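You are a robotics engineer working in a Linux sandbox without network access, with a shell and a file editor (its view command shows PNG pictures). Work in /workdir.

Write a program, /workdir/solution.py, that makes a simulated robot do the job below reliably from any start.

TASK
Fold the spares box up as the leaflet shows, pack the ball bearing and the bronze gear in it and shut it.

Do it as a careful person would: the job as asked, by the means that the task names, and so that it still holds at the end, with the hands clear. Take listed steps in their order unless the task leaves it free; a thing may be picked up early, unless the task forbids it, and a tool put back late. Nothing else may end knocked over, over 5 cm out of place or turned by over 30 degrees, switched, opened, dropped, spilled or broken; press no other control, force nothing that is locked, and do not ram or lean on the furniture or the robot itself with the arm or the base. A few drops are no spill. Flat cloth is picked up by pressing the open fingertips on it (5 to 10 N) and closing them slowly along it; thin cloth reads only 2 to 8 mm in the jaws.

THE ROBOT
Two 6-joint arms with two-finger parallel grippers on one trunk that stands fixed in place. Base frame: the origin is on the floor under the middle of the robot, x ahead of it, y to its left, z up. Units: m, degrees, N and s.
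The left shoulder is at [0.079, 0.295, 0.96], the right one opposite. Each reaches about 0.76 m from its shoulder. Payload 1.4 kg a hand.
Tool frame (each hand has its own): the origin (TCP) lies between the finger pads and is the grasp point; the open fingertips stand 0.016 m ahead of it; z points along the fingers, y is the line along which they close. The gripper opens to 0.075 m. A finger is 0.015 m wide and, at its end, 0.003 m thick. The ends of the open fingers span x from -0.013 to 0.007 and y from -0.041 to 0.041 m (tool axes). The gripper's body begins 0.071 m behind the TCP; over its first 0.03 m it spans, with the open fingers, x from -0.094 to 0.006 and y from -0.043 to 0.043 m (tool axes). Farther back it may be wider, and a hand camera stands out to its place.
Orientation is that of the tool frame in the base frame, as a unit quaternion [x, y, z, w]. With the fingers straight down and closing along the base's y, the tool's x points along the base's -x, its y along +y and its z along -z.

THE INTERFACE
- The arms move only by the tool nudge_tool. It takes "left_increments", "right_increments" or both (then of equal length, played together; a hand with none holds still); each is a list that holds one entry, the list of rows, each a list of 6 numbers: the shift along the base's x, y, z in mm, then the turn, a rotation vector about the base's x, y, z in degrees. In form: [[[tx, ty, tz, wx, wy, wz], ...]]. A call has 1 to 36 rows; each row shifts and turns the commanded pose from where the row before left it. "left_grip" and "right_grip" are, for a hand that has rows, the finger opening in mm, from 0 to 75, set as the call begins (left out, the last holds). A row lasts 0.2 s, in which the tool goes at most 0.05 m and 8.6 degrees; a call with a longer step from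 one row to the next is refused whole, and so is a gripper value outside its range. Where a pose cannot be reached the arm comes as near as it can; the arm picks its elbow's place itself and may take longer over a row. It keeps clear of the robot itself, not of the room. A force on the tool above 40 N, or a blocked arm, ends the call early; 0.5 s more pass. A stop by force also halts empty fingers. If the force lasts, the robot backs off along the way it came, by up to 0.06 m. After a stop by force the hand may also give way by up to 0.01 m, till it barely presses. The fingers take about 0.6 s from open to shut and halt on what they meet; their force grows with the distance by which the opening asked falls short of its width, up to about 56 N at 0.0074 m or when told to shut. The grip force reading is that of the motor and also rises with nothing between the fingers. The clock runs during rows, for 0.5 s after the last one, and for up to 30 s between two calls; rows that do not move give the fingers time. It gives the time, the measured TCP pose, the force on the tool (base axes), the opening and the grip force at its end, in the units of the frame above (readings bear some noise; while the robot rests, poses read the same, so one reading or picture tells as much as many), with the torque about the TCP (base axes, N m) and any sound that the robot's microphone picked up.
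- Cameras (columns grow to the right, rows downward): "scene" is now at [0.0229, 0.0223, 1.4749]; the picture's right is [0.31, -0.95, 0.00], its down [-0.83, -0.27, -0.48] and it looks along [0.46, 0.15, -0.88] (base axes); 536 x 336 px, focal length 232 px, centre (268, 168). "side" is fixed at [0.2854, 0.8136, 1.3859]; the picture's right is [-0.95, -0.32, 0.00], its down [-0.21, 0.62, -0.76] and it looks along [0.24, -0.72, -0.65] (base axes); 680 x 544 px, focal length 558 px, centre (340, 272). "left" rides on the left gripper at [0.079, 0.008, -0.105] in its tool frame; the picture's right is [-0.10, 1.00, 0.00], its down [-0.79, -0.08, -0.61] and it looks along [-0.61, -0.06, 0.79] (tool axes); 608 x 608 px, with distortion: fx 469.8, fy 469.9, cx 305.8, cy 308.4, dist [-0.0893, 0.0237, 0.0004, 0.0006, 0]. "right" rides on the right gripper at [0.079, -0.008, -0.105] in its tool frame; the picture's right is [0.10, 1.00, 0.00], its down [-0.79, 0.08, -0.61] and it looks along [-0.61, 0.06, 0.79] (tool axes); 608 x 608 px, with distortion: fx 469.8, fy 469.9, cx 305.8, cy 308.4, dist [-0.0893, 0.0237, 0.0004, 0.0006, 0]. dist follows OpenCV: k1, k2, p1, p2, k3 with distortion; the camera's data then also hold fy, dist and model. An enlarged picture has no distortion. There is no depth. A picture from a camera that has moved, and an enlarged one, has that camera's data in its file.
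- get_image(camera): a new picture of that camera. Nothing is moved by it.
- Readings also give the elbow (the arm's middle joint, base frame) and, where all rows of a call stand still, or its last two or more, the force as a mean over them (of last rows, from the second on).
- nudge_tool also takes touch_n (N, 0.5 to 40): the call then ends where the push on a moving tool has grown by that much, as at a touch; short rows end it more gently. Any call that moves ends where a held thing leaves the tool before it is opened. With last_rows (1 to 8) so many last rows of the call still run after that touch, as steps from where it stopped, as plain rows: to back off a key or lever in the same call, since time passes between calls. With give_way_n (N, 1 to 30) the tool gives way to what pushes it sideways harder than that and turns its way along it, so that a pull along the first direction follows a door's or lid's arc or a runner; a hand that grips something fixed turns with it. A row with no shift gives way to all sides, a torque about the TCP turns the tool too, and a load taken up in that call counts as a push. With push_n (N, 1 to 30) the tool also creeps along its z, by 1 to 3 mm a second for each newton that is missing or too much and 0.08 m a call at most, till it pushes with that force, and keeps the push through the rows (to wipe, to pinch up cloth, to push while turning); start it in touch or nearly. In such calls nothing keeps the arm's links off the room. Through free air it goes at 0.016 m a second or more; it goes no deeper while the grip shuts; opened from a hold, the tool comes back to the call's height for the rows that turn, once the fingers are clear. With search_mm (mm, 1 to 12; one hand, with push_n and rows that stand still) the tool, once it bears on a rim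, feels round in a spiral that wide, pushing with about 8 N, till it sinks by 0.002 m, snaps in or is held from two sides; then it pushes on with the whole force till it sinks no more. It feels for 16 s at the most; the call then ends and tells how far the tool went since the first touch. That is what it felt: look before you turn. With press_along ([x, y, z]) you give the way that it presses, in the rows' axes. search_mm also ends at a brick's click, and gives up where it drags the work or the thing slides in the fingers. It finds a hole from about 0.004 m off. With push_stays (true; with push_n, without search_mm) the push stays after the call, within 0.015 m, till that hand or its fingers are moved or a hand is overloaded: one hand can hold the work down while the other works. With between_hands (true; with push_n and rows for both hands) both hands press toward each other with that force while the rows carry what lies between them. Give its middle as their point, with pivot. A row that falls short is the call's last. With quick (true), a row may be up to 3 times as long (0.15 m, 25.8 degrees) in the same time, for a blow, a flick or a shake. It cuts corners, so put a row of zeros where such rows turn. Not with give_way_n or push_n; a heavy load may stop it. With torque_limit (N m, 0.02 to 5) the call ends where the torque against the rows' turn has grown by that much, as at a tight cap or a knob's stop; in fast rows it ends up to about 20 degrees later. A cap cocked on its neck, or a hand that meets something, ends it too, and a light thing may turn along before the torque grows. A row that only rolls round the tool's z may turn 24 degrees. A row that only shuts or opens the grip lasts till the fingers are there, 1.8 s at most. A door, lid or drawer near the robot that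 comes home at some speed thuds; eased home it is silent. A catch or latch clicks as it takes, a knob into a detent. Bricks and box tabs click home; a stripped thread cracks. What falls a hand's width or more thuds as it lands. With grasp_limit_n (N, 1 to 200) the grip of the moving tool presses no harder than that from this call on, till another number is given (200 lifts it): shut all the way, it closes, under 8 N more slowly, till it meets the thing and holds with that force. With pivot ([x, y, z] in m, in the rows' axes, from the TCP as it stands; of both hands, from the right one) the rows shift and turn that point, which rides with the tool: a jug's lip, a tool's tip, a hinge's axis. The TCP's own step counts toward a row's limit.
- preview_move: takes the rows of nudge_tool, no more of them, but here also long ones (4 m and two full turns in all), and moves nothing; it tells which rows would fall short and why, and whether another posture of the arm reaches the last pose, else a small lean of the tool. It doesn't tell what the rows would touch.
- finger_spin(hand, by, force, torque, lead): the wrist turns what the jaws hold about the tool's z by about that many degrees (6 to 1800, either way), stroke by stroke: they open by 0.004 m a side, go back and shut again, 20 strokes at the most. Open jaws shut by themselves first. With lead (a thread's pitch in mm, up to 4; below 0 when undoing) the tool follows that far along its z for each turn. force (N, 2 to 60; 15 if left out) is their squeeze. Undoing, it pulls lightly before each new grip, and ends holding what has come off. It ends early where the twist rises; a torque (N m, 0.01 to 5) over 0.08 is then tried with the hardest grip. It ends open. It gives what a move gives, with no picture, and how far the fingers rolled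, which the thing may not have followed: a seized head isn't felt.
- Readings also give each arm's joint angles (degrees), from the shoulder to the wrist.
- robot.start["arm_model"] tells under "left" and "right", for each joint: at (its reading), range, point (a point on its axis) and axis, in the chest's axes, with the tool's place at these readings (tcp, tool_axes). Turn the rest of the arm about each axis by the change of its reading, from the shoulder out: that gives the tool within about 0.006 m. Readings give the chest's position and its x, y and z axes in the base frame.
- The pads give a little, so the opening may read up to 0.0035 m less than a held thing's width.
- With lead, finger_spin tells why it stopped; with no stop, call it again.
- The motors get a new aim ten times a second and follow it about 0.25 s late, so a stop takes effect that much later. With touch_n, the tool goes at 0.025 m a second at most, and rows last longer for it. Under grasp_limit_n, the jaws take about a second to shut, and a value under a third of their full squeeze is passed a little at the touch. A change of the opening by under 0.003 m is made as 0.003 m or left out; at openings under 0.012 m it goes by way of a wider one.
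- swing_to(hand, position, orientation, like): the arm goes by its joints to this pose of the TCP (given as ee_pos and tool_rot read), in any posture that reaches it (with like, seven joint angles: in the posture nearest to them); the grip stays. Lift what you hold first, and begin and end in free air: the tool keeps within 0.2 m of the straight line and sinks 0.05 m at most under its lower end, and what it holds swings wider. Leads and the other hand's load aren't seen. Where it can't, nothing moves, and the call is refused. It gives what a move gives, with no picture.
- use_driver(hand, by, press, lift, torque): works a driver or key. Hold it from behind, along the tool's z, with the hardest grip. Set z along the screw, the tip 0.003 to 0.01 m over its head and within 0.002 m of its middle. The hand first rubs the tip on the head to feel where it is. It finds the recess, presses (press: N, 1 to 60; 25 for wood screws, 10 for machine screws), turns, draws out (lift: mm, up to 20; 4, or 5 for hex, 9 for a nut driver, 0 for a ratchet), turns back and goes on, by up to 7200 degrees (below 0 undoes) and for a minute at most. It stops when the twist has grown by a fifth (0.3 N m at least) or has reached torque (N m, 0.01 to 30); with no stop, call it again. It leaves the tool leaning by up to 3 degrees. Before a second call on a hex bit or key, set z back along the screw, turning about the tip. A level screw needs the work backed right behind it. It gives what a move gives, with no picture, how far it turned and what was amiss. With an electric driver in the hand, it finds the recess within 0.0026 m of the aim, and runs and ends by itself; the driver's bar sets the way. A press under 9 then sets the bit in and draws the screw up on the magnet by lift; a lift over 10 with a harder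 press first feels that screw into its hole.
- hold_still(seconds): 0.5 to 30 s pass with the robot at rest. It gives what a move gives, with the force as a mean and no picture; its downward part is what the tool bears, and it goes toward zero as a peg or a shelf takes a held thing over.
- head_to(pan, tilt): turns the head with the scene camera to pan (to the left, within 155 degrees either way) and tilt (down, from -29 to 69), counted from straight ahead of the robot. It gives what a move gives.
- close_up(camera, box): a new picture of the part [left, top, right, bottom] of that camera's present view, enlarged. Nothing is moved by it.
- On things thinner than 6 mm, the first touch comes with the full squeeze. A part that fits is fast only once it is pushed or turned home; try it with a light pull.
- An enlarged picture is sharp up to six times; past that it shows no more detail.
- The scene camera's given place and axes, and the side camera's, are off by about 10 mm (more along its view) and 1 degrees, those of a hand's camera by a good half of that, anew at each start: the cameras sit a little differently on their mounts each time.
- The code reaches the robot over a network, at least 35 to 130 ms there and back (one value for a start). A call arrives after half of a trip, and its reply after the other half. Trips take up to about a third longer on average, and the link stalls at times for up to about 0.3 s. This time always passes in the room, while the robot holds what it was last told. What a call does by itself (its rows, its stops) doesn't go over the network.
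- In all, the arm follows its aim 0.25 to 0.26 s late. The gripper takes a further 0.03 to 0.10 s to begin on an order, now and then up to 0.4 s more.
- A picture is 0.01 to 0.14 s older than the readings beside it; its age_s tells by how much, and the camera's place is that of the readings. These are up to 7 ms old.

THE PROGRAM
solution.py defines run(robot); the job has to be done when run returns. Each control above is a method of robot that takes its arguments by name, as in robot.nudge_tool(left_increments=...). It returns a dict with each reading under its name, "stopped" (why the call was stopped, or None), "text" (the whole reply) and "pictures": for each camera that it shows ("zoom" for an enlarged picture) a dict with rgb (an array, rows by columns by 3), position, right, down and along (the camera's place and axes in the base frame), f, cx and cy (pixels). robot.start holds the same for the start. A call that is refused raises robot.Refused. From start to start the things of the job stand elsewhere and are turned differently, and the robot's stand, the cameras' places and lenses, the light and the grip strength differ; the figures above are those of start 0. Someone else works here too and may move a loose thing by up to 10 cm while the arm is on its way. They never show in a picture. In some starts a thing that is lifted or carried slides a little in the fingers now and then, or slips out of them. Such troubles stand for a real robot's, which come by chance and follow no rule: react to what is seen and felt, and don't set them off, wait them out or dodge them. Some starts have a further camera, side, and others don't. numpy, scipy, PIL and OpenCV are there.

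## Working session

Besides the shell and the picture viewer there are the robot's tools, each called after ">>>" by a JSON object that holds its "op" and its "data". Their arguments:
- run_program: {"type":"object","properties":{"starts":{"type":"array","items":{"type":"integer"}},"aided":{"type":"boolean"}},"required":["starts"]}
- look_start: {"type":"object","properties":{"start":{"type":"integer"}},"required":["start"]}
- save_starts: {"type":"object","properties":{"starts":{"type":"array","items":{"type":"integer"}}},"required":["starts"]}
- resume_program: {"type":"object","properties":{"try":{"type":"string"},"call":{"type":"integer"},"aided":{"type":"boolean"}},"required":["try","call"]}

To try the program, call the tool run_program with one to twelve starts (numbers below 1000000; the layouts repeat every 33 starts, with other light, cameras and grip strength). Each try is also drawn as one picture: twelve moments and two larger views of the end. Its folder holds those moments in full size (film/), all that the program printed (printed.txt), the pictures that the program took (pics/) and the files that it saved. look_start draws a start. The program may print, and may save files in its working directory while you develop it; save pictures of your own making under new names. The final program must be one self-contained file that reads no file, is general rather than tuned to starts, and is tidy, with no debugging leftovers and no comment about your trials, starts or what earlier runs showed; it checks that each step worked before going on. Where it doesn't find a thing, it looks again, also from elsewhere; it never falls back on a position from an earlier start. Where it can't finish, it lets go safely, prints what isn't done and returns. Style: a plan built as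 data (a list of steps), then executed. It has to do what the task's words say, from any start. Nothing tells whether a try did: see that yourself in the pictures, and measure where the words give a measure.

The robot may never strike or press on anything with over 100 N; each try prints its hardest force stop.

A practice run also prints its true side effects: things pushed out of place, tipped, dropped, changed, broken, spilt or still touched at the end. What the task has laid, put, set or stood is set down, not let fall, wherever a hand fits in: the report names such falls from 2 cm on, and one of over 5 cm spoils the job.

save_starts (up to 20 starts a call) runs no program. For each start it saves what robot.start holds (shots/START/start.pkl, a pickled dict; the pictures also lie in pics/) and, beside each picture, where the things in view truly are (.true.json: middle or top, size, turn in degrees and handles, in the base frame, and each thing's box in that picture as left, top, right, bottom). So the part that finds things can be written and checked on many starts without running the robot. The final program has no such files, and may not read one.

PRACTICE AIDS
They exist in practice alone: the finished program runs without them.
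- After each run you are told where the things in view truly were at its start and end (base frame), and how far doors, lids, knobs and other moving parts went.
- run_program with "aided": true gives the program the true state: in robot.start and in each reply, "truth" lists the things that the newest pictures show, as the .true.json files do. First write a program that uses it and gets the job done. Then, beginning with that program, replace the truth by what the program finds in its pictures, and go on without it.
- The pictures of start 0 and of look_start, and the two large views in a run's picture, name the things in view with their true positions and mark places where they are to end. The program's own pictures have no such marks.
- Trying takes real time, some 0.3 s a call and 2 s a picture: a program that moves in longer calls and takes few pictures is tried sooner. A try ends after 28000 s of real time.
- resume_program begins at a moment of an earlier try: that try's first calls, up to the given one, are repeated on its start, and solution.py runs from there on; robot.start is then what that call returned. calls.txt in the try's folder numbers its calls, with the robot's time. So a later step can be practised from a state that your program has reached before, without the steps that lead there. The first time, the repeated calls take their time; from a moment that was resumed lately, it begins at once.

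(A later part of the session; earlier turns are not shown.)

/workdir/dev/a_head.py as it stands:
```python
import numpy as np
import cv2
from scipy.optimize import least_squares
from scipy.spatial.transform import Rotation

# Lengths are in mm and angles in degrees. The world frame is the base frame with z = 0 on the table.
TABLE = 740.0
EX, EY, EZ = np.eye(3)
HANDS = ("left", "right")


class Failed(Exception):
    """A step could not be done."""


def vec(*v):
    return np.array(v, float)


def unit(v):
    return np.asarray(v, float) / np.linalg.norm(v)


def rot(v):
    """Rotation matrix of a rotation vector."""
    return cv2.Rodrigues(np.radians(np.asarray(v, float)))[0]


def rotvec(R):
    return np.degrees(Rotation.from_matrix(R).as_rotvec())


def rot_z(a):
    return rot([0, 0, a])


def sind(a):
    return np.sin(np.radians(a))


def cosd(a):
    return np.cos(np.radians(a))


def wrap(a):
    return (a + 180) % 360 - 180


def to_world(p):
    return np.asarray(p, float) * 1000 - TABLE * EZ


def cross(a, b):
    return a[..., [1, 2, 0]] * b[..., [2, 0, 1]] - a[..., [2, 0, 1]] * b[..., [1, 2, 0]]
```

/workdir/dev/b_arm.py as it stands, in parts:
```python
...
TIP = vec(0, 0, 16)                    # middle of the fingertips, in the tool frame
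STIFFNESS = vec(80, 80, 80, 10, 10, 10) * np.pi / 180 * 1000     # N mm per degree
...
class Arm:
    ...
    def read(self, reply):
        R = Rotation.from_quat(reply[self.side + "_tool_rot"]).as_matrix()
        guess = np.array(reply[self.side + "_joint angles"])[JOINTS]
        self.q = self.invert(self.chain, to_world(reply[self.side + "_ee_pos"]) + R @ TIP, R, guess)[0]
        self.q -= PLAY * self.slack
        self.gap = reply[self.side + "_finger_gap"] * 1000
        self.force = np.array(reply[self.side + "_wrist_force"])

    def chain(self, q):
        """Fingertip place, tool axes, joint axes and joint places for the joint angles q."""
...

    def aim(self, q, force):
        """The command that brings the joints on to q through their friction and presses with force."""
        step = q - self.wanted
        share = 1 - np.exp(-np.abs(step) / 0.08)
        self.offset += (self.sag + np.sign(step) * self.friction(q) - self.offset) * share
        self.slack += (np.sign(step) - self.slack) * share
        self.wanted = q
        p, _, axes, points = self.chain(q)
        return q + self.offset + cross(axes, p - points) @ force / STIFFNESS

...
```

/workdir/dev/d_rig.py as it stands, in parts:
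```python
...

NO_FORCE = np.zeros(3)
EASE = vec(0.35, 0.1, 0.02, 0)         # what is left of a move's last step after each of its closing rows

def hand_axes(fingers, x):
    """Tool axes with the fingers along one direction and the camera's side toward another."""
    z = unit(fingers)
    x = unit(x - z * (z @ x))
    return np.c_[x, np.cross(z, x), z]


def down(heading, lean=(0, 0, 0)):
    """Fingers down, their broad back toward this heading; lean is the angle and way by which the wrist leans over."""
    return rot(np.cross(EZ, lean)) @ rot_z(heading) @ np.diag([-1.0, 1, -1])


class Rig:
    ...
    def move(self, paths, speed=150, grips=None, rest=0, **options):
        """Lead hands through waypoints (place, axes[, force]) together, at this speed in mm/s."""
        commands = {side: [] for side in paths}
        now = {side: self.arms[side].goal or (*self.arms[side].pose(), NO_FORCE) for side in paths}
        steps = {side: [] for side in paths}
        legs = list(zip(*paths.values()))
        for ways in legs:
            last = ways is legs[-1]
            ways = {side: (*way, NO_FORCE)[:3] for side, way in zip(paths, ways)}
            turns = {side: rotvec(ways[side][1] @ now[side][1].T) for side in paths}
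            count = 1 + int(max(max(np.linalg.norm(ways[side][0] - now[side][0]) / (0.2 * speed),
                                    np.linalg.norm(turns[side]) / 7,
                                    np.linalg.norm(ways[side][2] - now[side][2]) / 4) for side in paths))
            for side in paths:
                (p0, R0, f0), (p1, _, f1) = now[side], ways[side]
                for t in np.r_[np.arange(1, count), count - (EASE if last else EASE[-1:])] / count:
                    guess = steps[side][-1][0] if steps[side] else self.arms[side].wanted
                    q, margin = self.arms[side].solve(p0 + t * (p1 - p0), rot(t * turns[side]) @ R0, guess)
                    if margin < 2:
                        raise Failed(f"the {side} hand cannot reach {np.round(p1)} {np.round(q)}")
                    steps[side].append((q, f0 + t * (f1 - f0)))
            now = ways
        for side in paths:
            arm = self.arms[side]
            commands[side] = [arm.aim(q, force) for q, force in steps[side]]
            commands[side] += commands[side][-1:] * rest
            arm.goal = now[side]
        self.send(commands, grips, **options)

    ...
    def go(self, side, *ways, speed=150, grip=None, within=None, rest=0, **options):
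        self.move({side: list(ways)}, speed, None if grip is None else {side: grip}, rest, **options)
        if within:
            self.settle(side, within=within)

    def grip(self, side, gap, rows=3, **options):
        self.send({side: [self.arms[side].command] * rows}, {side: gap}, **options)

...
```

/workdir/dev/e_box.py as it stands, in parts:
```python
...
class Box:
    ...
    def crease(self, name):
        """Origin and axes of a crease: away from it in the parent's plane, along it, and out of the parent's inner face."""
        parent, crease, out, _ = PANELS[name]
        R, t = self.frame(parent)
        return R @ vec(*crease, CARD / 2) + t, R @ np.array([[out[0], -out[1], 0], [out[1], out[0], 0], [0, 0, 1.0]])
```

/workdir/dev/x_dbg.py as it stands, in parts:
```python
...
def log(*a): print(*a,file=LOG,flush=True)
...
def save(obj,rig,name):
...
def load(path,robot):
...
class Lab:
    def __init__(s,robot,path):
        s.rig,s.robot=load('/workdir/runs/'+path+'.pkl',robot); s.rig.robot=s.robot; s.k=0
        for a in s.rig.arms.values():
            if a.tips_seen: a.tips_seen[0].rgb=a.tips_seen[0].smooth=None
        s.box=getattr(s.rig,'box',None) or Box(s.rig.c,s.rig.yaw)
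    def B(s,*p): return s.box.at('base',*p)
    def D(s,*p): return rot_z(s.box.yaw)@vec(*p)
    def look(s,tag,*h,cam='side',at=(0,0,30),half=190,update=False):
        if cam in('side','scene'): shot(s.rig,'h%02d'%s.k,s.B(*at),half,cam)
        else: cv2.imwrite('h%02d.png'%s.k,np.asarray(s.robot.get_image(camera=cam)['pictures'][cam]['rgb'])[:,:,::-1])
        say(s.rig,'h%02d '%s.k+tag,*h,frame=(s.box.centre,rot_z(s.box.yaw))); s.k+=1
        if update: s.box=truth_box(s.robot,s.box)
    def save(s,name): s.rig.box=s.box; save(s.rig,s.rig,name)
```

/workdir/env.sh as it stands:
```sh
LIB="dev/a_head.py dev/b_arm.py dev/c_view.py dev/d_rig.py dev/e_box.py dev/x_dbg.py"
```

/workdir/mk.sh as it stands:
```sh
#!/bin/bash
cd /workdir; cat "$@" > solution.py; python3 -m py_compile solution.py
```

```bash
cd /workdir; ./L
```

```text
/workdir/runs/021_start6
 83 130.1 h00 off L p[-87.6  18.9  84.5] e[ 0.4 -0.4 -0.2] F[ 1.9 -0.8 -0.3] g65.7 box [425, 120, 2] -17.0 LS 15
l A-22.9,8.1 B51.8,3.3 F1,15 th0 | A-17.0,5.8 B49.0,2.8 F-3,12 th0 | A-13.4,5.0 B46.9,2.9 F-4,22 th0 | A-14.4,5.0 B44.9,11.9 F-5,23 th13
      A-13.6,4.7 B41.0,19.6 F-4,22 th24 | A-13.4,5.0 B36.0,26.9 F-4,19 th35 | A-3.6,5.3 B30.4,28.2 F-5,18 th36 | A-16.2,7.5 B39.4,42.0 F1,3 th15
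105 155.6 h01 off L p[-78.9  16.6  84. ] e[ 1.5 -1.6  0.3] F[ 2.3 -0.7 -0.7] g65.0 box [446, 114, 1] -16.0 LS 26
l A-24.0,5.6 B50.5,4.2 F-1,11 th15 | A-22.2,5.8 B43.9,5.1 F-3,8 th16 | A-19.4,4.9 B44.8,5.0 F-4,22 th17 | A-19.8,4.7 B41.9,13.4 F-3,23 th29
      A-20.2,4.9 B37.4,20.7 F-4,21 th40 | A-3.9,5.3 B32.8,22.9 F-3,18 th43 | A-5.6,4.6 B27.5,27.6 F-6,20 th52 | A-23.9,7.4 B31.9,39.9 F2,3 th26
128 181.6 h02 off L p[-77.1  16.6  80.3] e[ 1.5 -0.3  0. ] F[ 2.1 -0.3  0. ] g62.3 box [466, 110, 1] -14.0 LS 33
l A-24.5,5.5 B48.5,3.9 F-1,11 th26 | A-23.0,5.5 B41.2,5.0 F-4,10 th28 | A-20.1,4.6 B41.8,4.5 F-3,21 th28 | A-20.8,4.5 B38.5,11.1 F-4,22 th38
      A-19.9,4.6 B34.6,17.2 F-4,20 th49 | A-2.5,5.3 B32.3,19.5 F-3,19 th53 | A-4.1,4.4 B28.5,23.1 F-5,19 th60 | A-26.0,7.4 B30.3,33.1 F2,2 th33
150 206.9 h03 off L p[-75.9  17.9  72.2] e[-0.4 -1.5 -1.2] F[ 2.4 -1.5 -0.2] g27.4 box [482, 109, 1] -13.0 LS 66
l A-22.7,5.4 B47.2,4.4 F-2,10 th33 | A-22.7,5.6 B38.9,4.7 F-4,8 th34 | A-18.1,4.1 B21.8,2.6 F-1,17 th64 | A-19.7,4.1 B3.4,6.2 F-3,20 th95
      A-20.0,4.0 B0.4,8.6 F-4,20 th105 | A-9.8,4.6 B-2.7,7.3 F-2,18 th111 | A-7.5,4.2 B-5.1,5.4 F-4,19 th117 | A-13.0,7.1 B11.3,19.7 F3,2 th83
```

```bash
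cd /workdir
cat > dev/f6.py <<'E'
def run(robot):
    L=Lab(robot,'017_start6/drag'); rig=L.rig; robot=L.robot; h='left'; arm=rig.arms[h]
    for wall,sgn,lean,top in (('right side',-90,10,38),):
        o,C=L.box.crease(wall)
        def pose(roll,gap,ax=-24,f=18,z=2.5,fx=0):
            R=C@rot([0,-roll,0])@down(sgn,vec(0,-lean*np.sign(sgn),0)); y=R[:,1]*np.sign(R[:,1]@C[:,0])
            return o+C@vec(ax,-20*np.sign(sgn),z)+y*gap/2,R,-f*EZ-fx*C[:,0]
        def st(tag=''):
            p,R=arm.pose(); y=R[:,1]*np.sign(R[:,1]@C[:,0]); a,b=[C.T@(p+s*y*arm.gap/2-o)+[0,0,1.5] for s in(-1,1)]
            robot.get_image(camera=h)
            log(robot.n,tag,'A%.1f,%.1f B%.1f,%.1f F%.0f,%.0f G%.0f th%.0f'%(a[0],a[2],b[0],b[2],-(C.T@arm.force)[0],arm.force[2],rig.reply[h+'_grip_force'],robot.T['spares box '+wall]['now']))
        r0=-4
        reach=lambda th,roll: 24*cosd(roll)+45*cosd(th-roll)
        def widen(roll,g):
            while arm.gap<g-3:
                s=min(arm.gap+9,g); rig.go(h,pose(roll,s),grip=s)
        g0=75
        rig.go(h,pose(r0,g0,f=0,z=55),pose(r0,g0,f=0,z=8),grip=g0,within=1.5)
        rig.go(h,pose(r0,g0,f=0,z=3),pose(r0,g0,f=6),speed=12)
        rig.go(h,pose(r0,69,f=6),grip=0,grasp_limit_n=3,rest=4)
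        rig.go(h,pose(r0,arm.gap)); rig.grip(h,0,2,grasp_limit_n=12); st('squeeze')
        rig.go(h,pose(12,65),speed=20); st(12)
        rig.go(h,pose(25,61),speed=20,grip=0,grasp_limit_n=8); st(25)
        rig.go(h,pose(top,55),speed=20); st(top)
        widen(top,72); st('open')
        rig.go(h,pose(0,72),speed=40); st('back')
        rig.go(h,pose(0,62),grip=0,grasp_limit_n=3,rest=3); st('touch')
        for r,S in ((5,5),(10,6),(15,7),(20,7),(30,7),(30,9),(30,12)):
            rig.go(h,pose(r,max(arm.gap-4,22)),speed=20,rest=3,grip=0,grasp_limit_n=S); st((r,S))
        widen(30,70); st('open')
        for t in (5,30):
            rig.go(h,pose(30,24),grip=0,grasp_limit_n=12,rest=4); st('shut'); robot.hold_still(seconds=t); widen(30,70); st('open after %d'%t)
        for r in (45,60):
            rig.go(h,pose(30,24),grip=0,grasp_limit_n=12,rest=4); rig.go(h,pose(r,arm.gap),speed=20,rest=2); st('shut %d'%r); rig.go(h,pose(20,arm.gap),speed=30); widen(20,60); st('open')
        robot.hold_still(seconds=30); st('later')
        p,R=arm.pose(); rig.go(h,(p+3*EZ,R),(p+70*EZ,pose(0,60)[1])); L.look('off',h,update=True); L.save('s')
E
. env.sh; ./mk.sh $LIB dev/f6.py
```

```text
(no output)
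```

>>> {"op": "resume_program", "data": {"try": "017_start6", "call": 62, "aided": true}}

```text
start 6: the program crashed; ended at 122 s after 11 calls; force stops 0; side effects: spares box is still touched; picture: runs/022_start6/film.png
truly, at the start (base frame, m): spares box middle [0.448, 0.044, 0.741], turned -16.0 degrees; ball bearing middle [0.58, -0.178, 0.749], turned -97.0 degrees; spares box inside top [0.449, 0.046, 0.743], turned -16.0 degrees; bronze gear middle [0.361, -0.182, 0.748], turned 30.0 degrees; spares box left side middle [0.353, 0.072, 0.741], turned to 0.0 degrees (shut 90.0, open 0.0); spares box left back ear middle [0.382, 0.167, 0.741], turned to 0.0 degrees (shut 90.0, open 0.0); spares box inner wall middle [0.406, -0.101, 0.741], turned to 0.0 degrees (shut 90.0, open 0.0); spares box left front ear middle [0.325, -0.026, 0.741], turned to -0.0 degrees (shut 90.0, open 0.0); spares box wall top middle [0.413, -0.076, 0.741], turned to -0.0 degrees (shut 90.0, open 0.0); spares box front wall middle [0.42, -0.051, 0.741], turned to -0.0 degrees (shut 90.0, open 0.0); spares box back wall middle [0.477, 0.139, 0.741], turned to -0.0 degrees (shut 90.0, open 0.0); spares box left lid wing middle [0.419, 0.257, 0.741], turned to 0.0 degrees (shut 90.0, open 0.0); spares box right front ear middle [0.515, -0.082, 0.741], turned to -0.0 degrees (shut 90.0, open 0.0); spares box lid middle [0.503, 0.229, 0.741], turned to 0.0 degrees (shut 90.0, open 0.0); spares box right side middle [0.544, 0.016, 0.741], turned to 0.0 degrees (shut 90.0, open 0.0); spares box right back ear middle [0.571, 0.111, 0.741], turned to 0.0 degrees (shut 90.0, open 0.0)
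truly, at the end (base frame, m): spares box middle [0.402, 0.126, 0.741], turned -19.0 degrees; ball bearing middle [0.58, -0.178, 0.749], turned -97.0 degrees; spares box inside top [0.403, 0.128, 0.743], turned -19.0 degrees; bronze gear middle [0.361, -0.182, 0.748], turned 30.0 degrees; spares box right side middle [0.495, 0.093, 0.742], turned to 0.4 degrees (shut 90.0, open 0.0); spares box right back ear middle [0.528, 0.186, 0.742], turned to 0.2 degrees (shut 90.0, open 0.0); spares box back wall middle [0.435, 0.22, 0.742], turned to 0.1 degrees (shut 90.0, open 0.0); spares box right front ear middle [0.462, -0.003, 0.742], turned to 0.2 degrees (shut 90.0, open 0.0); spares box front wall middle [0.369, 0.033, 0.742], turned to 0.3 degrees (shut 90.0, open 0.0); spares box wall top middle [0.36, 0.008, 0.742], turned to -0.0 degrees (shut 90.0, open 0.0); spares box left side middle [0.308, 0.159, 0.742], turned to 0.2 degrees (shut 90.0, open 0.0); spares box right lid wing middle [0.551, 0.282, 0.742], turned to 0.0 degrees (shut 90.0, open 0.0); spares box left back ear middle [0.341, 0.252, 0.742], turned to 0.2 degrees (shut 90.0, open 0.0); spares box lid middle [0.466, 0.309, 0.742], turned to -0.1 degrees (shut 90.0, open 0.0); spares box inner wall middle [0.352, -0.016, 0.742], turned to -0.0 degrees (shut 90.0, open 0.0); spares box left front ear middle [0.275, 0.063, 0.742], turned to 0.3 degrees (shut 90.0, open 0.0)
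truly, parts that move: spares box left side turns from 90 (shut) to 0 (open) degrees: 0 at the start, 0 to 0.2 on the way, 0.2 at the end; spares box left back ear turns from 90 (shut) to 0 (open) degrees: 0 at the start, 0 to 0.2 on the way, 0.2 at the end; spares box inner wall turns from 90 (shut) to 0 (open) degrees: 0 at the start, 0 to 0 on the way, -0 at the end; spares box left front ear turns from 90 (shut) to 0 (open) degrees: -0 at the start, -0 to 0.3 on the way, 0.3 at the end; spares box wall top turns from 90 (shut) to 0 (open) degrees: -0 at the start, -0 to -0 on the way, -0 at the end; spares box front wall turns from 90 (shut) to 0 (open) degrees: -0 at the start, -0 to 0.5 on the way, 0.3 at the end; spares box back wall turns from 90 (shut) to 0 (open) degrees: -0 at the start, -0 to 0.1 on the way, 0.1 at the end; spares box left lid wing turns from 90 (shut) to 0 (open) degrees: 0 at the start, 0 to 0 on the way, 0 at the end
Traceback (most recent call last):
  File "solution.py", line 668, in run
    rig.go(h,pose(top,55),speed=20); st(top)
    ~~~~~~^^^^^^^^^^^^^^^^^^^^^^^^^
  File "solution.py", line 451, in go
    self.move({side: list(ways)}, speed, None if grip is None else {side: grip}, rest, **options)
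    ~~~~~~~~~^^^^^^^^^^^^^^^^^^^^^^^^^^^^^^^^^^^^^^^^^^^^^^^^^^^^^^^^^^^^^^^^^^^^^^^^^^^^^^^^^^^^
  File "solution.py", line 430, in move
    self.send(commands, grips, **options)
    ~~~~~~~~~^^^^^^^^^^^^^^^^^^^^^^^^^^^^
  File "solution.py", line 396, in send
    raise Failed("a move was stopped: " + str(reply["stopped"]))
<run_path>.Failed: a move was stopped: stopped in row 5 (left hand): the arm was blocked (hand on something outside); the commanded pose is now the measured one
```

```bash
cd /workdir; ./L
```

```text
/workdir/runs/022_start6
68 squeeze A-9.2,2.9 B41.7,2.0 F-3,13 G8 th3
70 12 A-12.9,3.5 B12.5,8.2 F-2,14 G0 th0
72 25 A-14.3,3.4 B-14.3,3.4 F-3,12 G5 th0
   ## STOPPED stopped in row 5 (left hand): the arm was blocked (hand on something outside); the commanded pose is now the measured one
```

```bash
cd /workdir; python3 - <<'E'
s=open('dev/b_arm.py').read()
s=s.replace('''        return q + self.offset + cross(axes, p - points) @ force / STIFFNESS''','''        return q + self.offset + (cross(axes, p - points) @ load[:3] + axes @ load[3:]) / STIFFNESS''')
s=s.replace('''def aim(self, q, force):
        """The command that brings the joints on to q through their friction and presses with force."""''','''def aim(self, q, load):
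        """The command that brings the joints on to q through their friction and exerts a load (force, torque)."""''')
open('dev/b_arm.py','w').write(s)
s=open('dev/d_rig.py').read()
s=s.replace("NO_FORCE = np.zeros(3)","NO_LOAD = np.zeros(6)").replace("NO_FORCE","NO_LOAD")
s=s.replace("np.linalg.norm(ways[side][2] - now[side][2]) / 4)","np.linalg.norm((ways[side][2] - now[side][2])[:3]) / 4)")
s=s.replace('''def hand_axes(''','''def push(force, offset=np.zeros(3)):
    """The load of a force that acts at this offset from the middle of the fingertips."""
    return np.r_[force, np.cross(offset, force)]


def hand_axes(''')
open('dev/d_rig.py','w').write(s)
s=open('dev/x_dbg.py').read()
s=s.replace("            if a.tips_seen:","            if a.goal and len(a.goal[2])==3: a.goal=(*a.goal[:2],push(a.goal[2]))\n            if a.tips_seen:")
open('dev/x_dbg.py','w').write(s)
s=open('dev/f6.py').read()
s=s.replace("f=18","f=23").replace("R,-f*EZ-fx*C[:,0]","R,push(-f*EZ-fx*C[:,0],-y*gap/2*(1 if roll>-2 else 0.4))")
s=s.replace("r0=-4","r0=-3").replace("""        rig.go(h,pose(r0,g0,f=0,z=3),pose(r0,g0,f=6),speed=12)
        rig.go(h,pose(r0,69,f=6),grip=0,grasp_limit_n=3,rest=4)
""","""        rig.go(h,pose(r0,g0,f=0,z=3),pose(r0,g0,f=14),speed=12); st('land')
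        rig.go(h,pose(r0,69,f=14),grip=0,grasp_limit_n=4,rest=4); st('touch')
""")
open('dev/f6.py','w').write(s)
E
. env.sh; ./mk.sh $LIB dev/f6.py
```

```text
(no output)
```

>>> {"op": "resume_program", "data": {"try": "017_start6", "call": 62, "aided": true}}

```text
start 6: the program crashed; ended at 123 s after 13 calls; force stops 0; side effects: spares box is still touched; picture: runs/023_start6/film.png
truly, at the start (base frame, m): spares box middle [0.448, 0.044, 0.741], turned -16.0 degrees; ball bearing middle [0.58, -0.178, 0.749], turned -97.0 degrees; spares box inside top [0.449, 0.046, 0.743], turned -16.0 degrees; bronze gear middle [0.361, -0.182, 0.748], turned 30.0 degrees; spares box left side middle [0.353, 0.072, 0.741], turned to 0.0 degrees (shut 90.0, open 0.0); spares box left back ear middle [0.382, 0.167, 0.741], turned to 0.0 degrees (shut 90.0, open 0.0); spares box inner wall middle [0.406, -0.101, 0.741], turned to 0.0 degrees (shut 90.0, open 0.0); spares box left front ear middle [0.325, -0.026, 0.741], turned to -0.0 degrees (shut 90.0, open 0.0); spares box wall top middle [0.413, -0.076, 0.741], turned to -0.0 degrees (shut 90.0, open 0.0); spares box front wall middle [0.42, -0.051, 0.741], turned to -0.0 degrees (shut 90.0, open 0.0); spares box back wall middle [0.477, 0.139, 0.741], turned to -0.0 degrees (shut 90.0, open 0.0); spares box left lid wing middle [0.419, 0.257, 0.741], turned to 0.0 degrees (shut 90.0, open 0.0); spares box right front ear middle [0.515, -0.082, 0.741], turned to -0.0 degrees (shut 90.0, open 0.0); spares box lid middle [0.503, 0.229, 0.741], turned to 0.0 degrees (shut 90.0, open 0.0); spares box right side middle [0.544, 0.016, 0.741], turned to 0.0 degrees (shut 90.0, open 0.0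); spares box right back ear middle [0.571, 0.111, 0.741], turned to 0.0 degrees (shut 90.0, open 0.0)
truly, at the end (base frame, m): spares box middle [0.414, 0.121, 0.741], turned -19.0 degrees; ball bearing middle [0.58, -0.178, 0.749], turned -97.0 degrees; spares box inside top [0.414, 0.123, 0.743], turned -19.0 degrees; bronze gear middle [0.361, -0.182, 0.748], turned 30.0 degrees; spares box right side middle [0.508, 0.09, 0.745], turned to 8.2 degrees (shut 90.0, open 0.0); spares box right back ear middle [0.539, 0.183, 0.745], turned to 0.1 degrees (shut 90.0, open 0.0); spares box back wall middle [0.446, 0.215, 0.742], turned to 0.1 degrees (shut 90.0, open 0.0); spares box front wall middle [0.382, 0.027, 0.742], turned to 0.2 degrees (shut 90.0, open 0.0); spares box right front ear middle [0.475, -0.007, 0.745], turned to 0.0 degrees (shut 90.0, open 0.0); spares box left side middle [0.32, 0.153, 0.742], turned to 0.2 degrees (shut 90.0, open 0.0); spares box wall top middle [0.374, 0.003, 0.742], turned to -0.0 degrees (shut 90.0, open 0.0); spares box left back ear middle [0.352, 0.247, 0.742], turned to 0.2 degrees (shut 90.0, open 0.0); spares box right lid wing middle [0.561, 0.278, 0.742], turned to 0.0 degrees (shut 90.0, open 0.0); spares box lid middle [0.476, 0.304, 0.742], turned to -0.1 degrees (shut 90.0, open 0.0); spares box inner wall middle [0.365, -0.021, 0.742], turned to -0.0 degrees (shut 90.0, open 0.0); spares box left front ear middle [0.287, 0.057, 0.742], turned to -0.0 degrees (shut 90.0, open 0.0)
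truly, parts that move: spares box left side turns from 90 (shut) to 0 (open) degrees: 0 at the start, 0 to 0.2 on the way, 0.2 at the end; spares box left back ear turns from 90 (shut) to 0 (open) degrees: 0 at the start, 0 to 0.2 on the way, 0.2 at the end; spares box inner wall turns from 90 (shut) to 0 (open) degrees: 0 at the start, 0 to 0 on the way, -0 at the end; spares box left front ear turns from 90 (shut) to 0 (open) degrees: -0 at the start, -0 to -0 on the way, -0 at the end; spares box wall top turns from 90 (shut) to 0 (open) degrees: -0 at the start, -0 to -0 on the way, -0 at the end; spares box front wall turns from 90 (shut) to 0 (open) degrees: -0 at the start, -0 to 0.2 on the way, 0.2 at the end; spares box back wall turns from 90 (shut) to 0 (open) degrees: -0 at the start, -0 to 0.1 on the way, 0.1 at the end; spares box left lid wing turns from 90 (shut) to 0 (open) degrees: 0 at the start, 0 to 0 on the way, 0 at the end
Traceback (most recent call last):
  File "solution.py", line 674, in run
    rig.go(h,pose(top,55),speed=20); st(top)
    ~~~~~~^^^^^^^^^^^^^^^^^^^^^^^^^
  File "solution.py", line 456, in go
    self.move({side: list(ways)}, speed, None if grip is None else {side: grip}, rest, **options)
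    ~~~~~~~~~^^^^^^^^^^^^^^^^^^^^^^^^^^^^^^^^^^^^^^^^^^^^^^^^^^^^^^^^^^^^^^^^^^^^^^^^^^^^^^^^^^^^
  File "solution.py", line 435, in move
    self.send(commands, grips, **options)
    ~~~~~~~~~^^^^^^^^^^^^^^^^^^^^^^^^^^^^
  File "solution.py", line 401, in send
    raise Failed("a move was stopped: " + str(reply["stopped"]))
<run_path>.Failed: a move was stopped: stopped in row 5 (left hand): the arm was blocked (hand on something outside); the commanded pose is now the measured one
```

```bash
cd /workdir; ./L
```

```text
/workdir/runs/023_start6
65 land A-25.5,4.4 B48.9,0.1 F4,18 G0 th0
67 touch A-17.6,3.4 B45.5,1.3 F-1,11 G4 th1
70 squeeze A-16.3,2.2 B44.1,0.9 F-2,17 G8 th2
72 12 A-20.6,2.3 B36.9,15.2 F-2,18 G8 th22
74 25 A-19.6,2.6 B-3.8,9.1 F-1,18 G0 th8
   ## STOPPED stopped in row 5 (left hand): the arm was blocked (hand on something outside); the commanded pose is now the measured one
```

```bash
cd /workdir; cat > dev/f6.py <<'E'
def run(robot):
    L=Lab(robot,'017_start6/drag'); rig=L.rig; robot=L.robot; h='left'; arm=rig.arms[h]
    wall,sgn,lean='right side',-90,5
    o,C=L.box.crease(wall)
    def pose(roll,gap,ax=-24,f=25,z=2.,fx=0):
        R=C@rot([0,-roll,0])@down(sgn,vec(0,-lean*np.sign(sgn),0)); y=R[:,1]*np.sign(R[:,1]@C[:,0])
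        return o+C@vec(ax,-20*np.sign(sgn),z)+y*gap/2,R,push(-f*EZ-fx*C[:,0],-y*gap/2*(1 if roll>-2 else 0.4))
    def st(tag=''):
        p,R=arm.pose(); y=R[:,1]*np.sign(R[:,1]@C[:,0]); a,b=[C.T@(p+s*y*arm.gap/2-o)+[0,0,1.5] for s in(-1,1)]
        robot.get_image(camera=h); th=robot.T['spares box '+wall]['now']
        log(robot.n,tag,'A%.1f,%.1f B%.1f,%.1f F%.0f,%.0f G%.0f th%.0f'%(a[0],a[2],b[0],b[2],-(C.T@arm.force)[0],arm.force[2],rig.reply[h+'_grip_force'],th))
        return th
    reach=lambda th,roll: 24*cosd(roll)+45*cosd(th-roll)
    def widen(roll,g):
        while arm.gap<g-3:
            s=min(arm.gap+10,g); rig.go(h,pose(roll,s),grip=s)
    def off():
        p,R=arm.pose(); rig.go(h,(p+2*EZ,R)); rig.go(h,(p+10*EZ,R),(p+70*EZ,pose(0,60)[1])); L.look('off',h,update=True)
    r0=-3; g0=75
    rig.go(h,pose(r0,g0,f=0,z=55),pose(r0,g0,f=0,z=8),grip=g0,within=1.5)
    rig.go(h,pose(r0,g0,f=0,z=3),pose(r0,g0,f=18),speed=12); st('land')
    rig.go(h,pose(r0,69,f=18),grip=0,grasp_limit_n=4,rest=4); st('touch')
    for k in range(5):
        r=r0 if k==0 else 0
        rig.go(h,pose(r,arm.gap)); rig.grip(h,0,2,grasp_limit_n=13); th=st('squeeze')
        for r in (10,20,30):
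            rig.go(h,pose(r,max(22,arm.gap-3)),speed=20); th=st(r)
            if arm.gap<10: raise Failed('slip')
        if th>100: break
        widen(30,72); st('open'); rig.go(h,pose(0,72),speed=40); th=st('back')
        rig.go(h,pose(0,reach(th,0)),grip=0,grasp_limit_n=3,rest=3); st('touch')
    widen(30,60); st('open')
    for t in (5,30):
        rig.go(h,pose(30,24),grip=0,grasp_limit_n=13,rest=4); st('shut'); robot.hold_still(seconds=t); widen(30,60); st('open after %d'%t)
    for S in (2,4,6,8,10):
        rig.go(h,pose(30,arm.gap-6),grip=0,grasp_limit_n=S,rest=4); st('S %d'%S)
    widen(30,60)
    for r in (45,60):
        rig.go(h,pose(30,24),grip=0,grasp_limit_n=13,rest=4); rig.go(h,pose(r,arm.gap),speed=20,rest=2); st('shut %d'%r); rig.go(h,pose(20,arm.gap),speed=30); widen(20,50); st('open')
    robot.hold_still(seconds=30); st('later'); off(); L.save('s')
E
. env.sh; ./mk.sh $LIB dev/f6.py
```

```text
(no output)
```

>>> {"op": "resume_program", "data": {"try": "017_start6", "call": 62, "aided": true}}

```text
start 6: the program crashed; ended at 122 s after 12 calls; force stops 0; side effects: none; picture: runs/024_start6/film.png
truly, at the start (base frame, m): spares box middle [0.448, 0.044, 0.741], turned -16.0 degrees; ball bearing middle [0.58, -0.178, 0.749], turned -97.0 degrees; spares box inside top [0.449, 0.046, 0.743], turned -16.0 degrees; bronze gear middle [0.361, -0.182, 0.748], turned 30.0 degrees; spares box left side middle [0.353, 0.072, 0.741], turned to 0.0 degrees (shut 90.0, open 0.0); spares box left back ear middle [0.382, 0.167, 0.741], turned to 0.0 degrees (shut 90.0, open 0.0); spares box inner wall middle [0.406, -0.101, 0.741], turned to 0.0 degrees (shut 90.0, open 0.0); spares box left front ear middle [0.325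, -0.026, 0.741], turned to -0.0 degrees (shut 90.0, open 0.0); spares box wall top middle [0.413, -0.076, 0.741], turned to -0.0 degrees (shut 90.0, open 0.0); spares box front wall middle [0.42, -0.051, 0.741], turned to -0.0 degrees (shut 90.0, open 0.0); spares box back wall middle [0.477, 0.139, 0.741], turned to -0.0 degrees (shut 90.0, open 0.0); spares box left lid wing middle [0.419, 0.257, 0.741], turned to 0.0 degrees (shut 90.0, open 0.0); spares box right front ear middle [0.515, -0.082, 0.741], turned to -0.0 degrees (shut 90.0, open 0.0); spares box lid middle [0.503, 0.229, 0.741], turned to 0.0 degrees (shut 90.0, open 0.0); spares box right side middle [0.544, 0.016, 0.741], turned to 0.0 degrees (shut 90.0, open 0.0); spares box right back ear middle [0.571, 0.111, 0.741], turned to 0.0 degrees (shut 90.0, open 0.0)
truly, at the end (base frame, m): spares box middle [0.41, 0.123, 0.741], turned -19.0 degrees; ball bearing middle [0.58, -0.178, 0.749], turned -97.0 degrees; spares box inside top [0.41, 0.124, 0.743], turned -19.0 degrees; bronze gear middle [0.361, -0.182, 0.748], turned 30.0 degrees; spares box right side middle [0.503, 0.091, 0.746], turned to 10.7 degrees (shut 90.0, open 0.0); spares box right back ear middle [0.535, 0.184, 0.746], turned to 0.2 degrees (shut 90.0, open 0.0); spares box back wall middle [0.442, 0.217, 0.742], turned to 0.1 degrees (shut 90.0, open 0.0); spares box right front ear middle [0.47, -0.006, 0.746], turned to -0.0 degrees (shut 90.0, open 0.0); spares box front wall middle [0.377, 0.029, 0.742], turned to 0.4 degrees (shut 90.0, open 0.0); spares box wall top middle [0.369, 0.005, 0.742], turned to -0.0 degrees (shut 90.0, open 0.0); spares box right lid wing middle [0.558, 0.279, 0.742], turned to 0.0 degrees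 (shut 90.0, open 0.0); spares box left side middle [0.316, 0.155, 0.742], turned to 0.2 degrees (shut 90.0, open 0.0); spares box inner wall middle [0.36, -0.02, 0.742], turned to -0.0 degrees (shut 90.0, open 0.0); spares box lid middle [0.473, 0.306, 0.742], turned to -0.1 degrees (shut 90.0, open 0.0); spares box left back ear middle [0.349, 0.248, 0.742], turned to 0.2 degrees (shut 90.0, open 0.0); spares box left front ear middle [0.283, 0.059, 0.742], turned to 0.0 degrees (shut 90.0, open 0.0)
truly, parts that move: spares box left side turns from 90 (shut) to 0 (open) degrees: 0 at the start, 0 to 0.2 on the way, 0.2 at the end; spares box left back ear turns from 90 (shut) to 0 (open) degrees: 0 at the start, 0 to 0.2 on the way, 0.2 at the end; spares box inner wall turns from 90 (shut) to 0 (open) degrees: 0 at the start, 0 to 0 on the way, -0 at the end; spares box left front ear turns from 90 (shut) to 0 (open) degrees: -0 at the start, -0 to -0 on the way, 0 at the end; spares box wall top turns from 90 (shut) to 0 (open) degrees: -0 at the start, -0 to -0 on the way, -0 at the end; spares box front wall turns from 90 (shut) to 0 (open) degrees: -0 at the start, -0 to 0.4 on the way, 0.4 at the end; spares box back wall turns from 90 (shut) to 0 (open) degrees: -0 at the start, -0 to 0.2 on the way, 0.1 at the end; spares box left lid wing turns from 90 (shut) to 0 (open) degrees: 0 at the start, 0 to 0 on the way, 0 at the end
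Traceback (most recent call last):
  File "solution.py", line 677, in run
    rig.go(h,pose(r,max(22,arm.gap-3)),speed=20); th=st(r)
    ~~~~~~^^^^^^^^^^^^^^^^^^^^^^^^^^^^^^^^^^^^^^
  File "solution.py", line 456, in go
    self.move({side: list(ways)}, speed, None if grip is None else {side: grip}, rest, **options)
    ~~~~~~~~~^^^^^^^^^^^^^^^^^^^^^^^^^^^^^^^^^^^^^^^^^^^^^^^^^^^^^^^^^^^^^^^^^^^^^^^^^^^^^^^^^^^^
  File "solution.py", line 435, in move
    self.send(commands, grips, **options)
    ~~~~~~~~~^^^^^^^^^^^^^^^^^^^^^^^^^^^^
  File "solution.py", line 401, in send
    raise Failed("a move was stopped: " + str(reply["stopped"]))
<run_path>.Failed: a move was stopped: stopped in row 5 (left hand): the arm was blocked (hand on something outside); the commanded pose is now the measured one
```

```bash
cd /workdir; ./L
```

```text
/workdir/runs/024_start6
66 land A-26.5,3.3 B47.9,-1.2 F4,21 G0 th0
68 touch A-18.8,2.5 B46.5,-0.3 F-2,15 G2 th0
71 squeeze A-15.3,1.3 B43.1,-0.1 F-1,20 G11 th2
73 10 A-20.4,0.9 B35.9,12.1 F-3,20 G13 th19
   ## STOPPED stopped in row 5 (left hand): the arm was blocked (hand on something outside); the commanded pose is now the measured one
```

```bash
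cd /workdir; cat > dev/f7.py <<'E'
def run(robot):
    L=Lab(robot,'017_start6/drag'); rig=L.rig; robot=L.robot; h='left'; arm=rig.arms[h]
    for x,lean in ((60,0),(60,20),(60,40),(-60,0),(-60,-20),(60,60)):
        R=down(-19-90,L.D(-lean,0,0)); P=L.B(x,0,4+2.5*sind(abs(lean)))
        rig.go(h,(P+30*EZ,R),(P+5*EZ,R),grip=0,within=2); rig.go(h,(P,R),speed=12); log(x,lean)
        try:
            for f in (12,16,20,23,26,29,32):
                q=arm.q.copy(); 
                try: rig.go(h,(P,R,push(-f*EZ)))
                finally:
                    c=arm.aim(arm.wanted,push(-f*EZ)); (p0,R0),(p1,R1)=arm.chain(arm.q)[:2],arm.chain(c)[:2]
                    log('  ',f,'F',arm.force,'dp',np.linalg.norm(p1-R1@TIP-p0+R0@TIP).round(),'dR',np.linalg.norm(rotvec(R1@R0.T)).round(),'dq',c-arm.q)
        except Failed as e: log(str(e)[20:90])
        rig.go(h,(P,R),(P+30*EZ,R))
E
. env.sh; ./mk.sh $LIB dev/f7.py
```

```text
(no output)
```

>>> {"op": "resume_program", "data": {"try": "017_start6", "call": 62}}

```text
start 6: the program ran to its end; ended at 217 s after 70 calls; force stops 1, the hardest at 40 N; side effects: none; picture: runs/025_start6/film.png
truly, at the start (base frame, m): spares box middle [0.448, 0.044, 0.741], turned -16.0 degrees; ball bearing middle [0.58, -0.178, 0.749], turned -97.0 degrees; spares box inside top [0.449, 0.046, 0.743], turned -16.0 degrees; bronze gear middle [0.361, -0.182, 0.748], turned 30.0 degrees; spares box left side middle [0.353, 0.072, 0.741], turned to 0.0 degrees (shut 90.0, open 0.0); spares box left back ear middle [0.382, 0.167, 0.741], turned to 0.0 degrees (shut 90.0, open 0.0); spares box inner wall middle [0.406, -0.101, 0.741], turned to 0.0 degrees (shut 90.0, open 0.0); spares box left front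 ear middle [0.325, -0.026, 0.741], turned to -0.0 degrees (shut 90.0, open 0.0); spares box wall top middle [0.413, -0.076, 0.741], turned to -0.0 degrees (shut 90.0, open 0.0); spares box front wall middle [0.42, -0.051, 0.741], turned to -0.0 degrees (shut 90.0, open 0.0); spares box back wall middle [0.477, 0.139, 0.741], turned to -0.0 degrees (shut 90.0, open 0.0); spares box left lid wing middle [0.419, 0.257, 0.741], turned to 0.0 degrees (shut 90.0, open 0.0); spares box right front ear middle [0.515, -0.082, 0.741], turned to -0.0 degrees (shut 90.0, open 0.0); spares box lid middle [0.503, 0.229, 0.741], turned to 0.0 degrees (shut 90.0, open 0.0); spares box right side middle [0.544, 0.016, 0.741], turned to 0.0 degrees (shut 90.0, open 0.0); spares box right back ear middle [0.571, 0.111, 0.741], turned to 0.0 degrees (shut 90.0, open 0.0)
truly, at the end (base frame, m): spares box middle [0.433, 0.116, 0.741], turned -16.0 degrees; ball bearing middle [0.58, -0.178, 0.749], turned -97.0 degrees; spares box inside top [0.433, 0.118, 0.743], turned -16.0 degrees; bronze gear middle [0.361, -0.182, 0.748], turned 30.0 degrees; spares box right side middle [0.528, 0.088, 0.742], turned to 0.2 degrees (shut 90.0, open 0.0); spares box back wall middle [0.46, 0.211, 0.742], turned to 0.0 degrees (shut 90.0, open 0.0); spares box front wall middle [0.405, 0.021, 0.742], turned to 0.2 degrees (shut 90.0, open 0.0); spares box left side middle [0.337, 0.144, 0.742], turned to 0.1 degrees (shut 90.0, open 0.0); spares box right back ear middle [0.555, 0.183, 0.742], turned to 0.1 degrees (shut 90.0, open 0.0); spares box wall top middle [0.397, -0.004, 0.742], turned to -0.0 degrees (shut 90.0, open 0.0); spares box right front ear middle [0.499, -0.009, 0.742], turned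 to 0.0 degrees (shut 90.0, open 0.0); spares box left back ear middle [0.365, 0.238, 0.742], turned to 0.2 degrees (shut 90.0, open 0.0); spares box inner wall middle [0.39, -0.029, 0.742], turned to -0.0 degrees (shut 90.0, open 0.0); spares box left front ear middle [0.309, 0.046, 0.742], turned to 0.0 degrees (shut 90.0, open 0.0); spares box lid middle [0.487, 0.302, 0.742], turned to -0.0 degrees (shut 90.0, open 0.0); spares box right lid wing middle [0.573, 0.279, 0.742], turned to 0.0 degrees (shut 90.0, open 0.0)
truly, parts that move: spares box left side turns from 90 (shut) to 0 (open) degrees: 0 at the start, 0 to 0.2 on the way, 0.1 at the end; spares box left back ear turns from 90 (shut) to 0 (open) degrees: 0 at the start, 0 to 0.2 on the way, 0.2 at the end; spares box inner wall turns from 90 (shut) to 0 (open) degrees: 0 at the start, 0 to 0 on the way, -0 at the end; spares box left front ear turns from 90 (shut) to 0 (open) degrees: -0 at the start, -0 to -0 on the way, 0 at the end; spares box wall top turns from 90 (shut) to 0 (open) degrees: -0 at the start, -0 to -0 on the way, -0 at the end; spares box front wall turns from 90 (shut) to 0 (open) degrees: -0 at the start, -0 to 0.2 on the way, 0.2 at the end; spares box back wall turns from 90 (shut) to 0 (open) degrees: -0 at the start, -0 to 0.1 on the way, 0 at the end; spares box left lid wing turns from 90 (shut) to 0 (open) degrees: 0 at the start, 0 to 0 on the way, 0 at the end
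```

```bash
cd /workdir; ./L | grep -v '##'
```

```text
/workdir/runs/025_start6
60 0
   12 F [-2.  -0.7 14.9] dp 57.0 dR 7.0 dq [-0.5  5.3  2.3 -1.3 -2.2 -0.6]
   16 F [-1.7 -0.2 19.7] dp 71.0 dR 8.0 dq [-0.5  6.4  3.1 -1.7 -3.2 -0.6]
   20 F [-0.2 -0.9 24.6] dp 85.0 dR 10.0 dq [-0.6  7.7  3.5 -1.7 -4.3 -0.6]
   23 F [-1.8 -0.2 26.9] dp 94.0 dR 12.0 dq [-0.6  8.6  3.6 -1.8 -5.1 -0.6]
   26 F [-0.6 -1.9 29.2] dp 101.0 dR 13.0 dq [-0.6  9.2  3.8 -1.8 -5.9 -0.6]
   29 F [-2.2 -0.1 31.3] dp 109.0 dR 14.0 dq [-0.6  9.8  4.5 -2.2 -6.7 -0.6]
   32 F [-0.5 -0.3  7.6] dp 117.0 dR 16.0 dq [ 0.   9.9  5.  -1.7 -9.  -0. ]
stopped in row 3 (left hand): the arm was blocked (hand on something o
60 20
   12 F [-3.2  1.1 19.3] dp 70.0 dR 11.0 dq [ 0.3  4.8  2.3  3.7 -3.1  0.7]
   16 F [-4.3  1.  24.4] dp 91.0 dR 15.0 dq [ 0.3  6.1  2.8  5.2 -4.5  1.2]
   20 F [-4.7  1.5 27.2] dp 105.0 dR 18.0 dq [ 0.2  6.8  3.3  6.9 -5.9  1.4]
   23 F [-4.2  2.  29.4] dp 119.0 dR 21.0 dq [ 0.2  7.6  3.6  8.1 -6.9  1.7]
   26 F [-2.1 -0.8  6.1] dp 141.0 dR 25.0 dq [ 0.   8.   4.8 10.6 -9.3  2.2]
stopped in row 4 (left hand): the arm was blocked (hand on something o
60 40
   12 F [-7.3  3.5 20.9] dp 81.0 dR 15.0 dq [-0.3  4.6  1.1  8.9 -5.   2.2]
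   16 F [-8.6  4.2 25.7] dp 107.0 dR 20.0 dq [-0.4  5.4  1.8 12.2 -6.5  3. ]
   20 F [-8.2  4.  29.4] dp 132.0 dR 25.0 dq [-0.5  6.3  2.5 15.3 -7.8  3.5]
   23 F [-8.9  3.5 31.7] dp 150.0 dR 29.0 dq [-0.4  7.2  2.8 17.7 -8.7  4.1]
   26 F [-8.1  3.2 36.1] dp 169.0 dR 33.0 dq [-0.6  8.1  3.2 20.1 -9.9  4.5]
   29 F [-0.2  0.3  3.1] dp 203.0 dR 39.0 dq [  0.    8.8   5.4  23.3 -11.6   4.7]
stopped in row 3 (left hand): the arm was blocked; the commanded pose 
-60 0
   12 F [-2.6 -0.3 23.5] dp 31.0 dR 4.0 dq [-0.1  3.7  1.5 -2.4 -2.2 -0.6]
   16 F [-2.6  0.6 28.3] dp 40.0 dR 5.0 dq [-0.   4.5  2.1 -2.8 -3.2 -0.7]
   20 F [-1.5  1.3 30.1] dp 45.0 dR 6.0 dq [-0.   4.9  2.5 -3.1 -4.3 -0.7]
   23 F [-0.8  0.1 32.7] dp 50.0 dR 7.0 dq [-0.1  5.4  2.8 -3.6 -5.2 -0.6]
   26 F [-2.   0.7 36.1] dp 57.0 dR 8.0 dq [ 0.1  6.   3.2 -4.  -5.9 -0.5]
   29 F [-1.2  0.4 37.8] dp 63.0 dR 9.0 dq [-0.1  6.5  3.7 -4.4 -6.7 -0.6]
   32 F [-0.2 -1.1  7.7] dp 72.0 dR 12.0 dq [ 0.   7.1  3.7 -3.4 -9.2 -0.1]
stopped in row 4 (left hand): the force on the tool passed its limit a
-60 -20
   12 F [ 0.3 -1.4 18.9] dp 37.0 dR 2.0 dq [-0.4  4.1  1.1 -7.2 -0.8 -0.5]
   16 F [-0.4 -0.4 22.1] dp 47.0 dR 3.0 dq [-0.4  5.   1.3 -9.2 -1.5 -0.9]
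   20 F [ 1.  -1.  25.7] dp 56.0 dR 5.0 dq [ -0.4   5.7   1.7 -11.6  -2.2  -1.2]
   23 F [-0.4 -0.1 29.7] dp 62.0 dR 6.0 dq [ -0.3   6.2   2.2 -13.4  -2.7  -1.5]
   26 F [ 0.3 -0.7 31.6] dp 69.0 dR 7.0 dq [ -0.4   6.7   2.5 -15.   -3.2  -1.8]
   29 F [ 0.   0.2 33.9] dp 74.0 dR 8.0 dq [ -0.4   7.    2.6 -16.6  -3.8  -2.1]
   32 F [ 0.3  0.1 35.8] dp 80.0 dR 9.0 dq [ -0.4   7.7   2.6 -18.   -4.4  -2.4]
60 60
   12 F [-5.5  2.3 16.9] dp 92.0 dR 19.0 dq [-0.9  3.8  0.5 14.7 -3.7  1.7]
   16 F [-8.7  2.2 22. ] dp 122.0 dR 25.0 dq [-0.9  4.7  1.2 19.2 -4.8  2.7]
   20 F [-7.1  1.6 24.2] dp 149.0 dR 31.0 dq [-1.   5.4  1.8 23.7 -5.9  3.6]
   23 F [0.7 1.1 3. ] dp 181.0 dR 36.0 dq [ 0.   6.9  3.5 26.1 -6.7  5.1]
stopped in row 4 (left hand): the arm was blocked; the commanded pose 
```

```bash
cd /workdir
sed -i "s/wall,sgn,lean='right side',-90,5/wall,sgn,lean='left side',90,14/; s/f=25,z=2.,/f=19,z=3.,/; s/for r in (45,60):/for r in (36,):/; s/f=18/f=14/g; s/for k in range(5)/for k in range(6)/" dev/f6.py; . env.sh; ./mk.sh $LIB dev/f6.py
```

```text
(no output)
```

>>> {"op": "resume_program", "data": {"try": "017_start6", "call": 62, "aided": true}}

```text
start 6: the program crashed; ended at 140 s after 32 calls; force stops 0; side effects: spares box left side is still touched; picture: runs/026_start6/film.png
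truly, at the start (base frame, m): spares box middle [0.448, 0.044, 0.741], turned -16.0 degrees; ball bearing middle [0.58, -0.178, 0.749], turned -97.0 degrees; spares box inside top [0.449, 0.046, 0.743], turned -16.0 degrees; bronze gear middle [0.361, -0.182, 0.748], turned 30.0 degrees; spares box left side middle [0.353, 0.072, 0.741], turned to 0.0 degrees (shut 90.0, open 0.0); spares box left back ear middle [0.382, 0.167, 0.741], turned to 0.0 degrees (shut 90.0, open 0.0); spares box inner wall middle [0.406, -0.101, 0.741], turned to 0.0 degrees (shut 90.0, open 0.0); spares box left front ear middle [0.325, -0.026, 0.741], turned to -0.0 degrees (shut 90.0, open 0.0); spares box wall top middle [0.413, -0.076, 0.741], turned to -0.0 degrees (shut 90.0, open 0.0); spares box front wall middle [0.42, -0.051, 0.741], turned to -0.0 degrees (shut 90.0, open 0.0); spares box back wall middle [0.477, 0.139, 0.741], turned to -0.0 degrees (shut 90.0, open 0.0); spares box left lid wing middle [0.419, 0.257, 0.741], turned to 0.0 degrees (shut 90.0, open 0.0); spares box right front ear middle [0.515, -0.082, 0.741], turned to -0.0 degrees (shut 90.0, open 0.0); spares box lid middle [0.503, 0.229, 0.741], turned to 0.0 degrees (shut 90.0, open 0.0); spares box right side middle [0.544, 0.016, 0.741], turned to 0.0 degrees (shut 90.0, open 0.0); spares box right back ear middle [0.571, 0.111, 0.741], turned to 0.0 degrees (shut 90.0, open 0.0)
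truly, at the end (base frame, m): spares box middle [0.406, 0.124, 0.75], turned -20.0 degrees; ball bearing middle [0.58, -0.178, 0.749], turned -97.0 degrees; spares box inside top [0.406, 0.125, 0.752], turned -20.0 degrees; bronze gear middle [0.361, -0.182, 0.748], turned 30.0 degrees; spares box left side middle [0.313, 0.157, 0.742], turned to 7.1 degrees (shut 90.0, open 0.0); spares box left back ear middle [0.346, 0.25, 0.742], turned to 0.3 degrees (shut 90.0, open 0.0); spares box back wall middle [0.439, 0.217, 0.751], turned to 2.1 degrees (shut 90.0, open 0.0); spares box left front ear middle [0.279, 0.061, 0.742], turned to 0.1 degrees (shut 90.0, open 0.0); spares box front wall middle [0.372, 0.03, 0.751], turned to 1.2 degrees (shut 90.0, open 0.0); spares box wall top middle [0.364, 0.006, 0.751], turned to -0.0 degrees (shut 90.0, open 0.0); spares box left lid wing middle [0.388, 0.338, 0.745], turned to 0.5 degrees (shut 90.0, open 0.0); spares box right side middle [0.499, 0.091, 0.762], turned to 0.2 degrees (shut 90.0, open 0.0); spares box lid middle [0.47, 0.306, 0.755], turned to 0.3 degrees (shut 90.0, open 0.0); spares box right back ear middle [0.531, 0.184, 0.762], turned to 0.1 degrees (shut 90.0, open 0.0); spares box inner wall middle [0.355, -0.018, 0.752], turned to -0.0 degrees (shut 90.0, open 0.0); spares box right front ear middle [0.464, -0.005, 0.762], turned to -0.0 degrees (shut 90.0, open 0.0)
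truly, parts that move: spares box left side turns from 90 (shut) to 0 (open) degrees: 0 at the start, 0 to 39.1 on the way, 7.1 at the end; spares box left back ear turns from 90 (shut) to 0 (open) degrees: 0 at the start, 0 to 0.3 on the way, 0.3 at the end; spares box inner wall turns from 90 (shut) to 0 (open) degrees: 0 at the start, 0 to 0 on the way, -0 at the end; spares box left front ear turns from 90 (shut) to 0 (open) degrees: -0 at the start, -0 to 0.1 on the way, 0.1 at the end; spares box wall top turns from 90 (shut) to 0 (open) degrees: -0 at the start, -0 to -0 on the way, -0 at the end; spares box front wall turns from 90 (shut) to 0 (open) degrees: -0 at the start, -0 to 1.2 on the way, 1.2 at the end; spares box back wall turns from 90 (shut) to 0 (open) degrees: -0 at the start, -0 to 2.3 on the way, 2.1 at the end; spares box left lid wing turns from 90 (shut) to 0 (open) degrees: 0 at the start, 0 to 0.5 on the way, 0.5 at the end
Traceback (most recent call last):
  File "solution.py", line 678, in run
    if arm.gap<10: raise Failed('slip')
                   ^^^^^^^^^^^^^^^^^^^^
<run_path>.Failed: slip
```

```bash
cd /workdir; ./L
```

```text
/workdir/runs/026_start6
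69 land A-21.6,6.3 B52.8,3.1 F3,19 G0 th0
71 touch A-11.8,5.5 B47.4,4.3 F-2,19 G12 th2
74 squeeze A-6.7,4.9 B47.6,5.2 F-4,26 G17 th4
76 10 A-8.1,5.1 B43.6,17.7 F-3,22 G11 th21
78 20 A-2.5,5.1 B39.0,24.0 F-2,19 G6 th30
80 30 A0.9,5.1 B33.8,28.4 F-4,20 G10 th39
85 open A0.2,4.7 B58.0,45.4 F0,15 G0 th12
87 back A5.3,5.0 B76.0,12.1 F-1,22 G0 th10
89 touch A7.2,5.1 B48.5,8.1 F-1,24 G16 th9
92 squeeze A9.1,4.8 B16.7,5.4 F0,22 G0 th7
94 10 A7.5,4.9 B7.5,4.9 F-1,20 G0 th7
```

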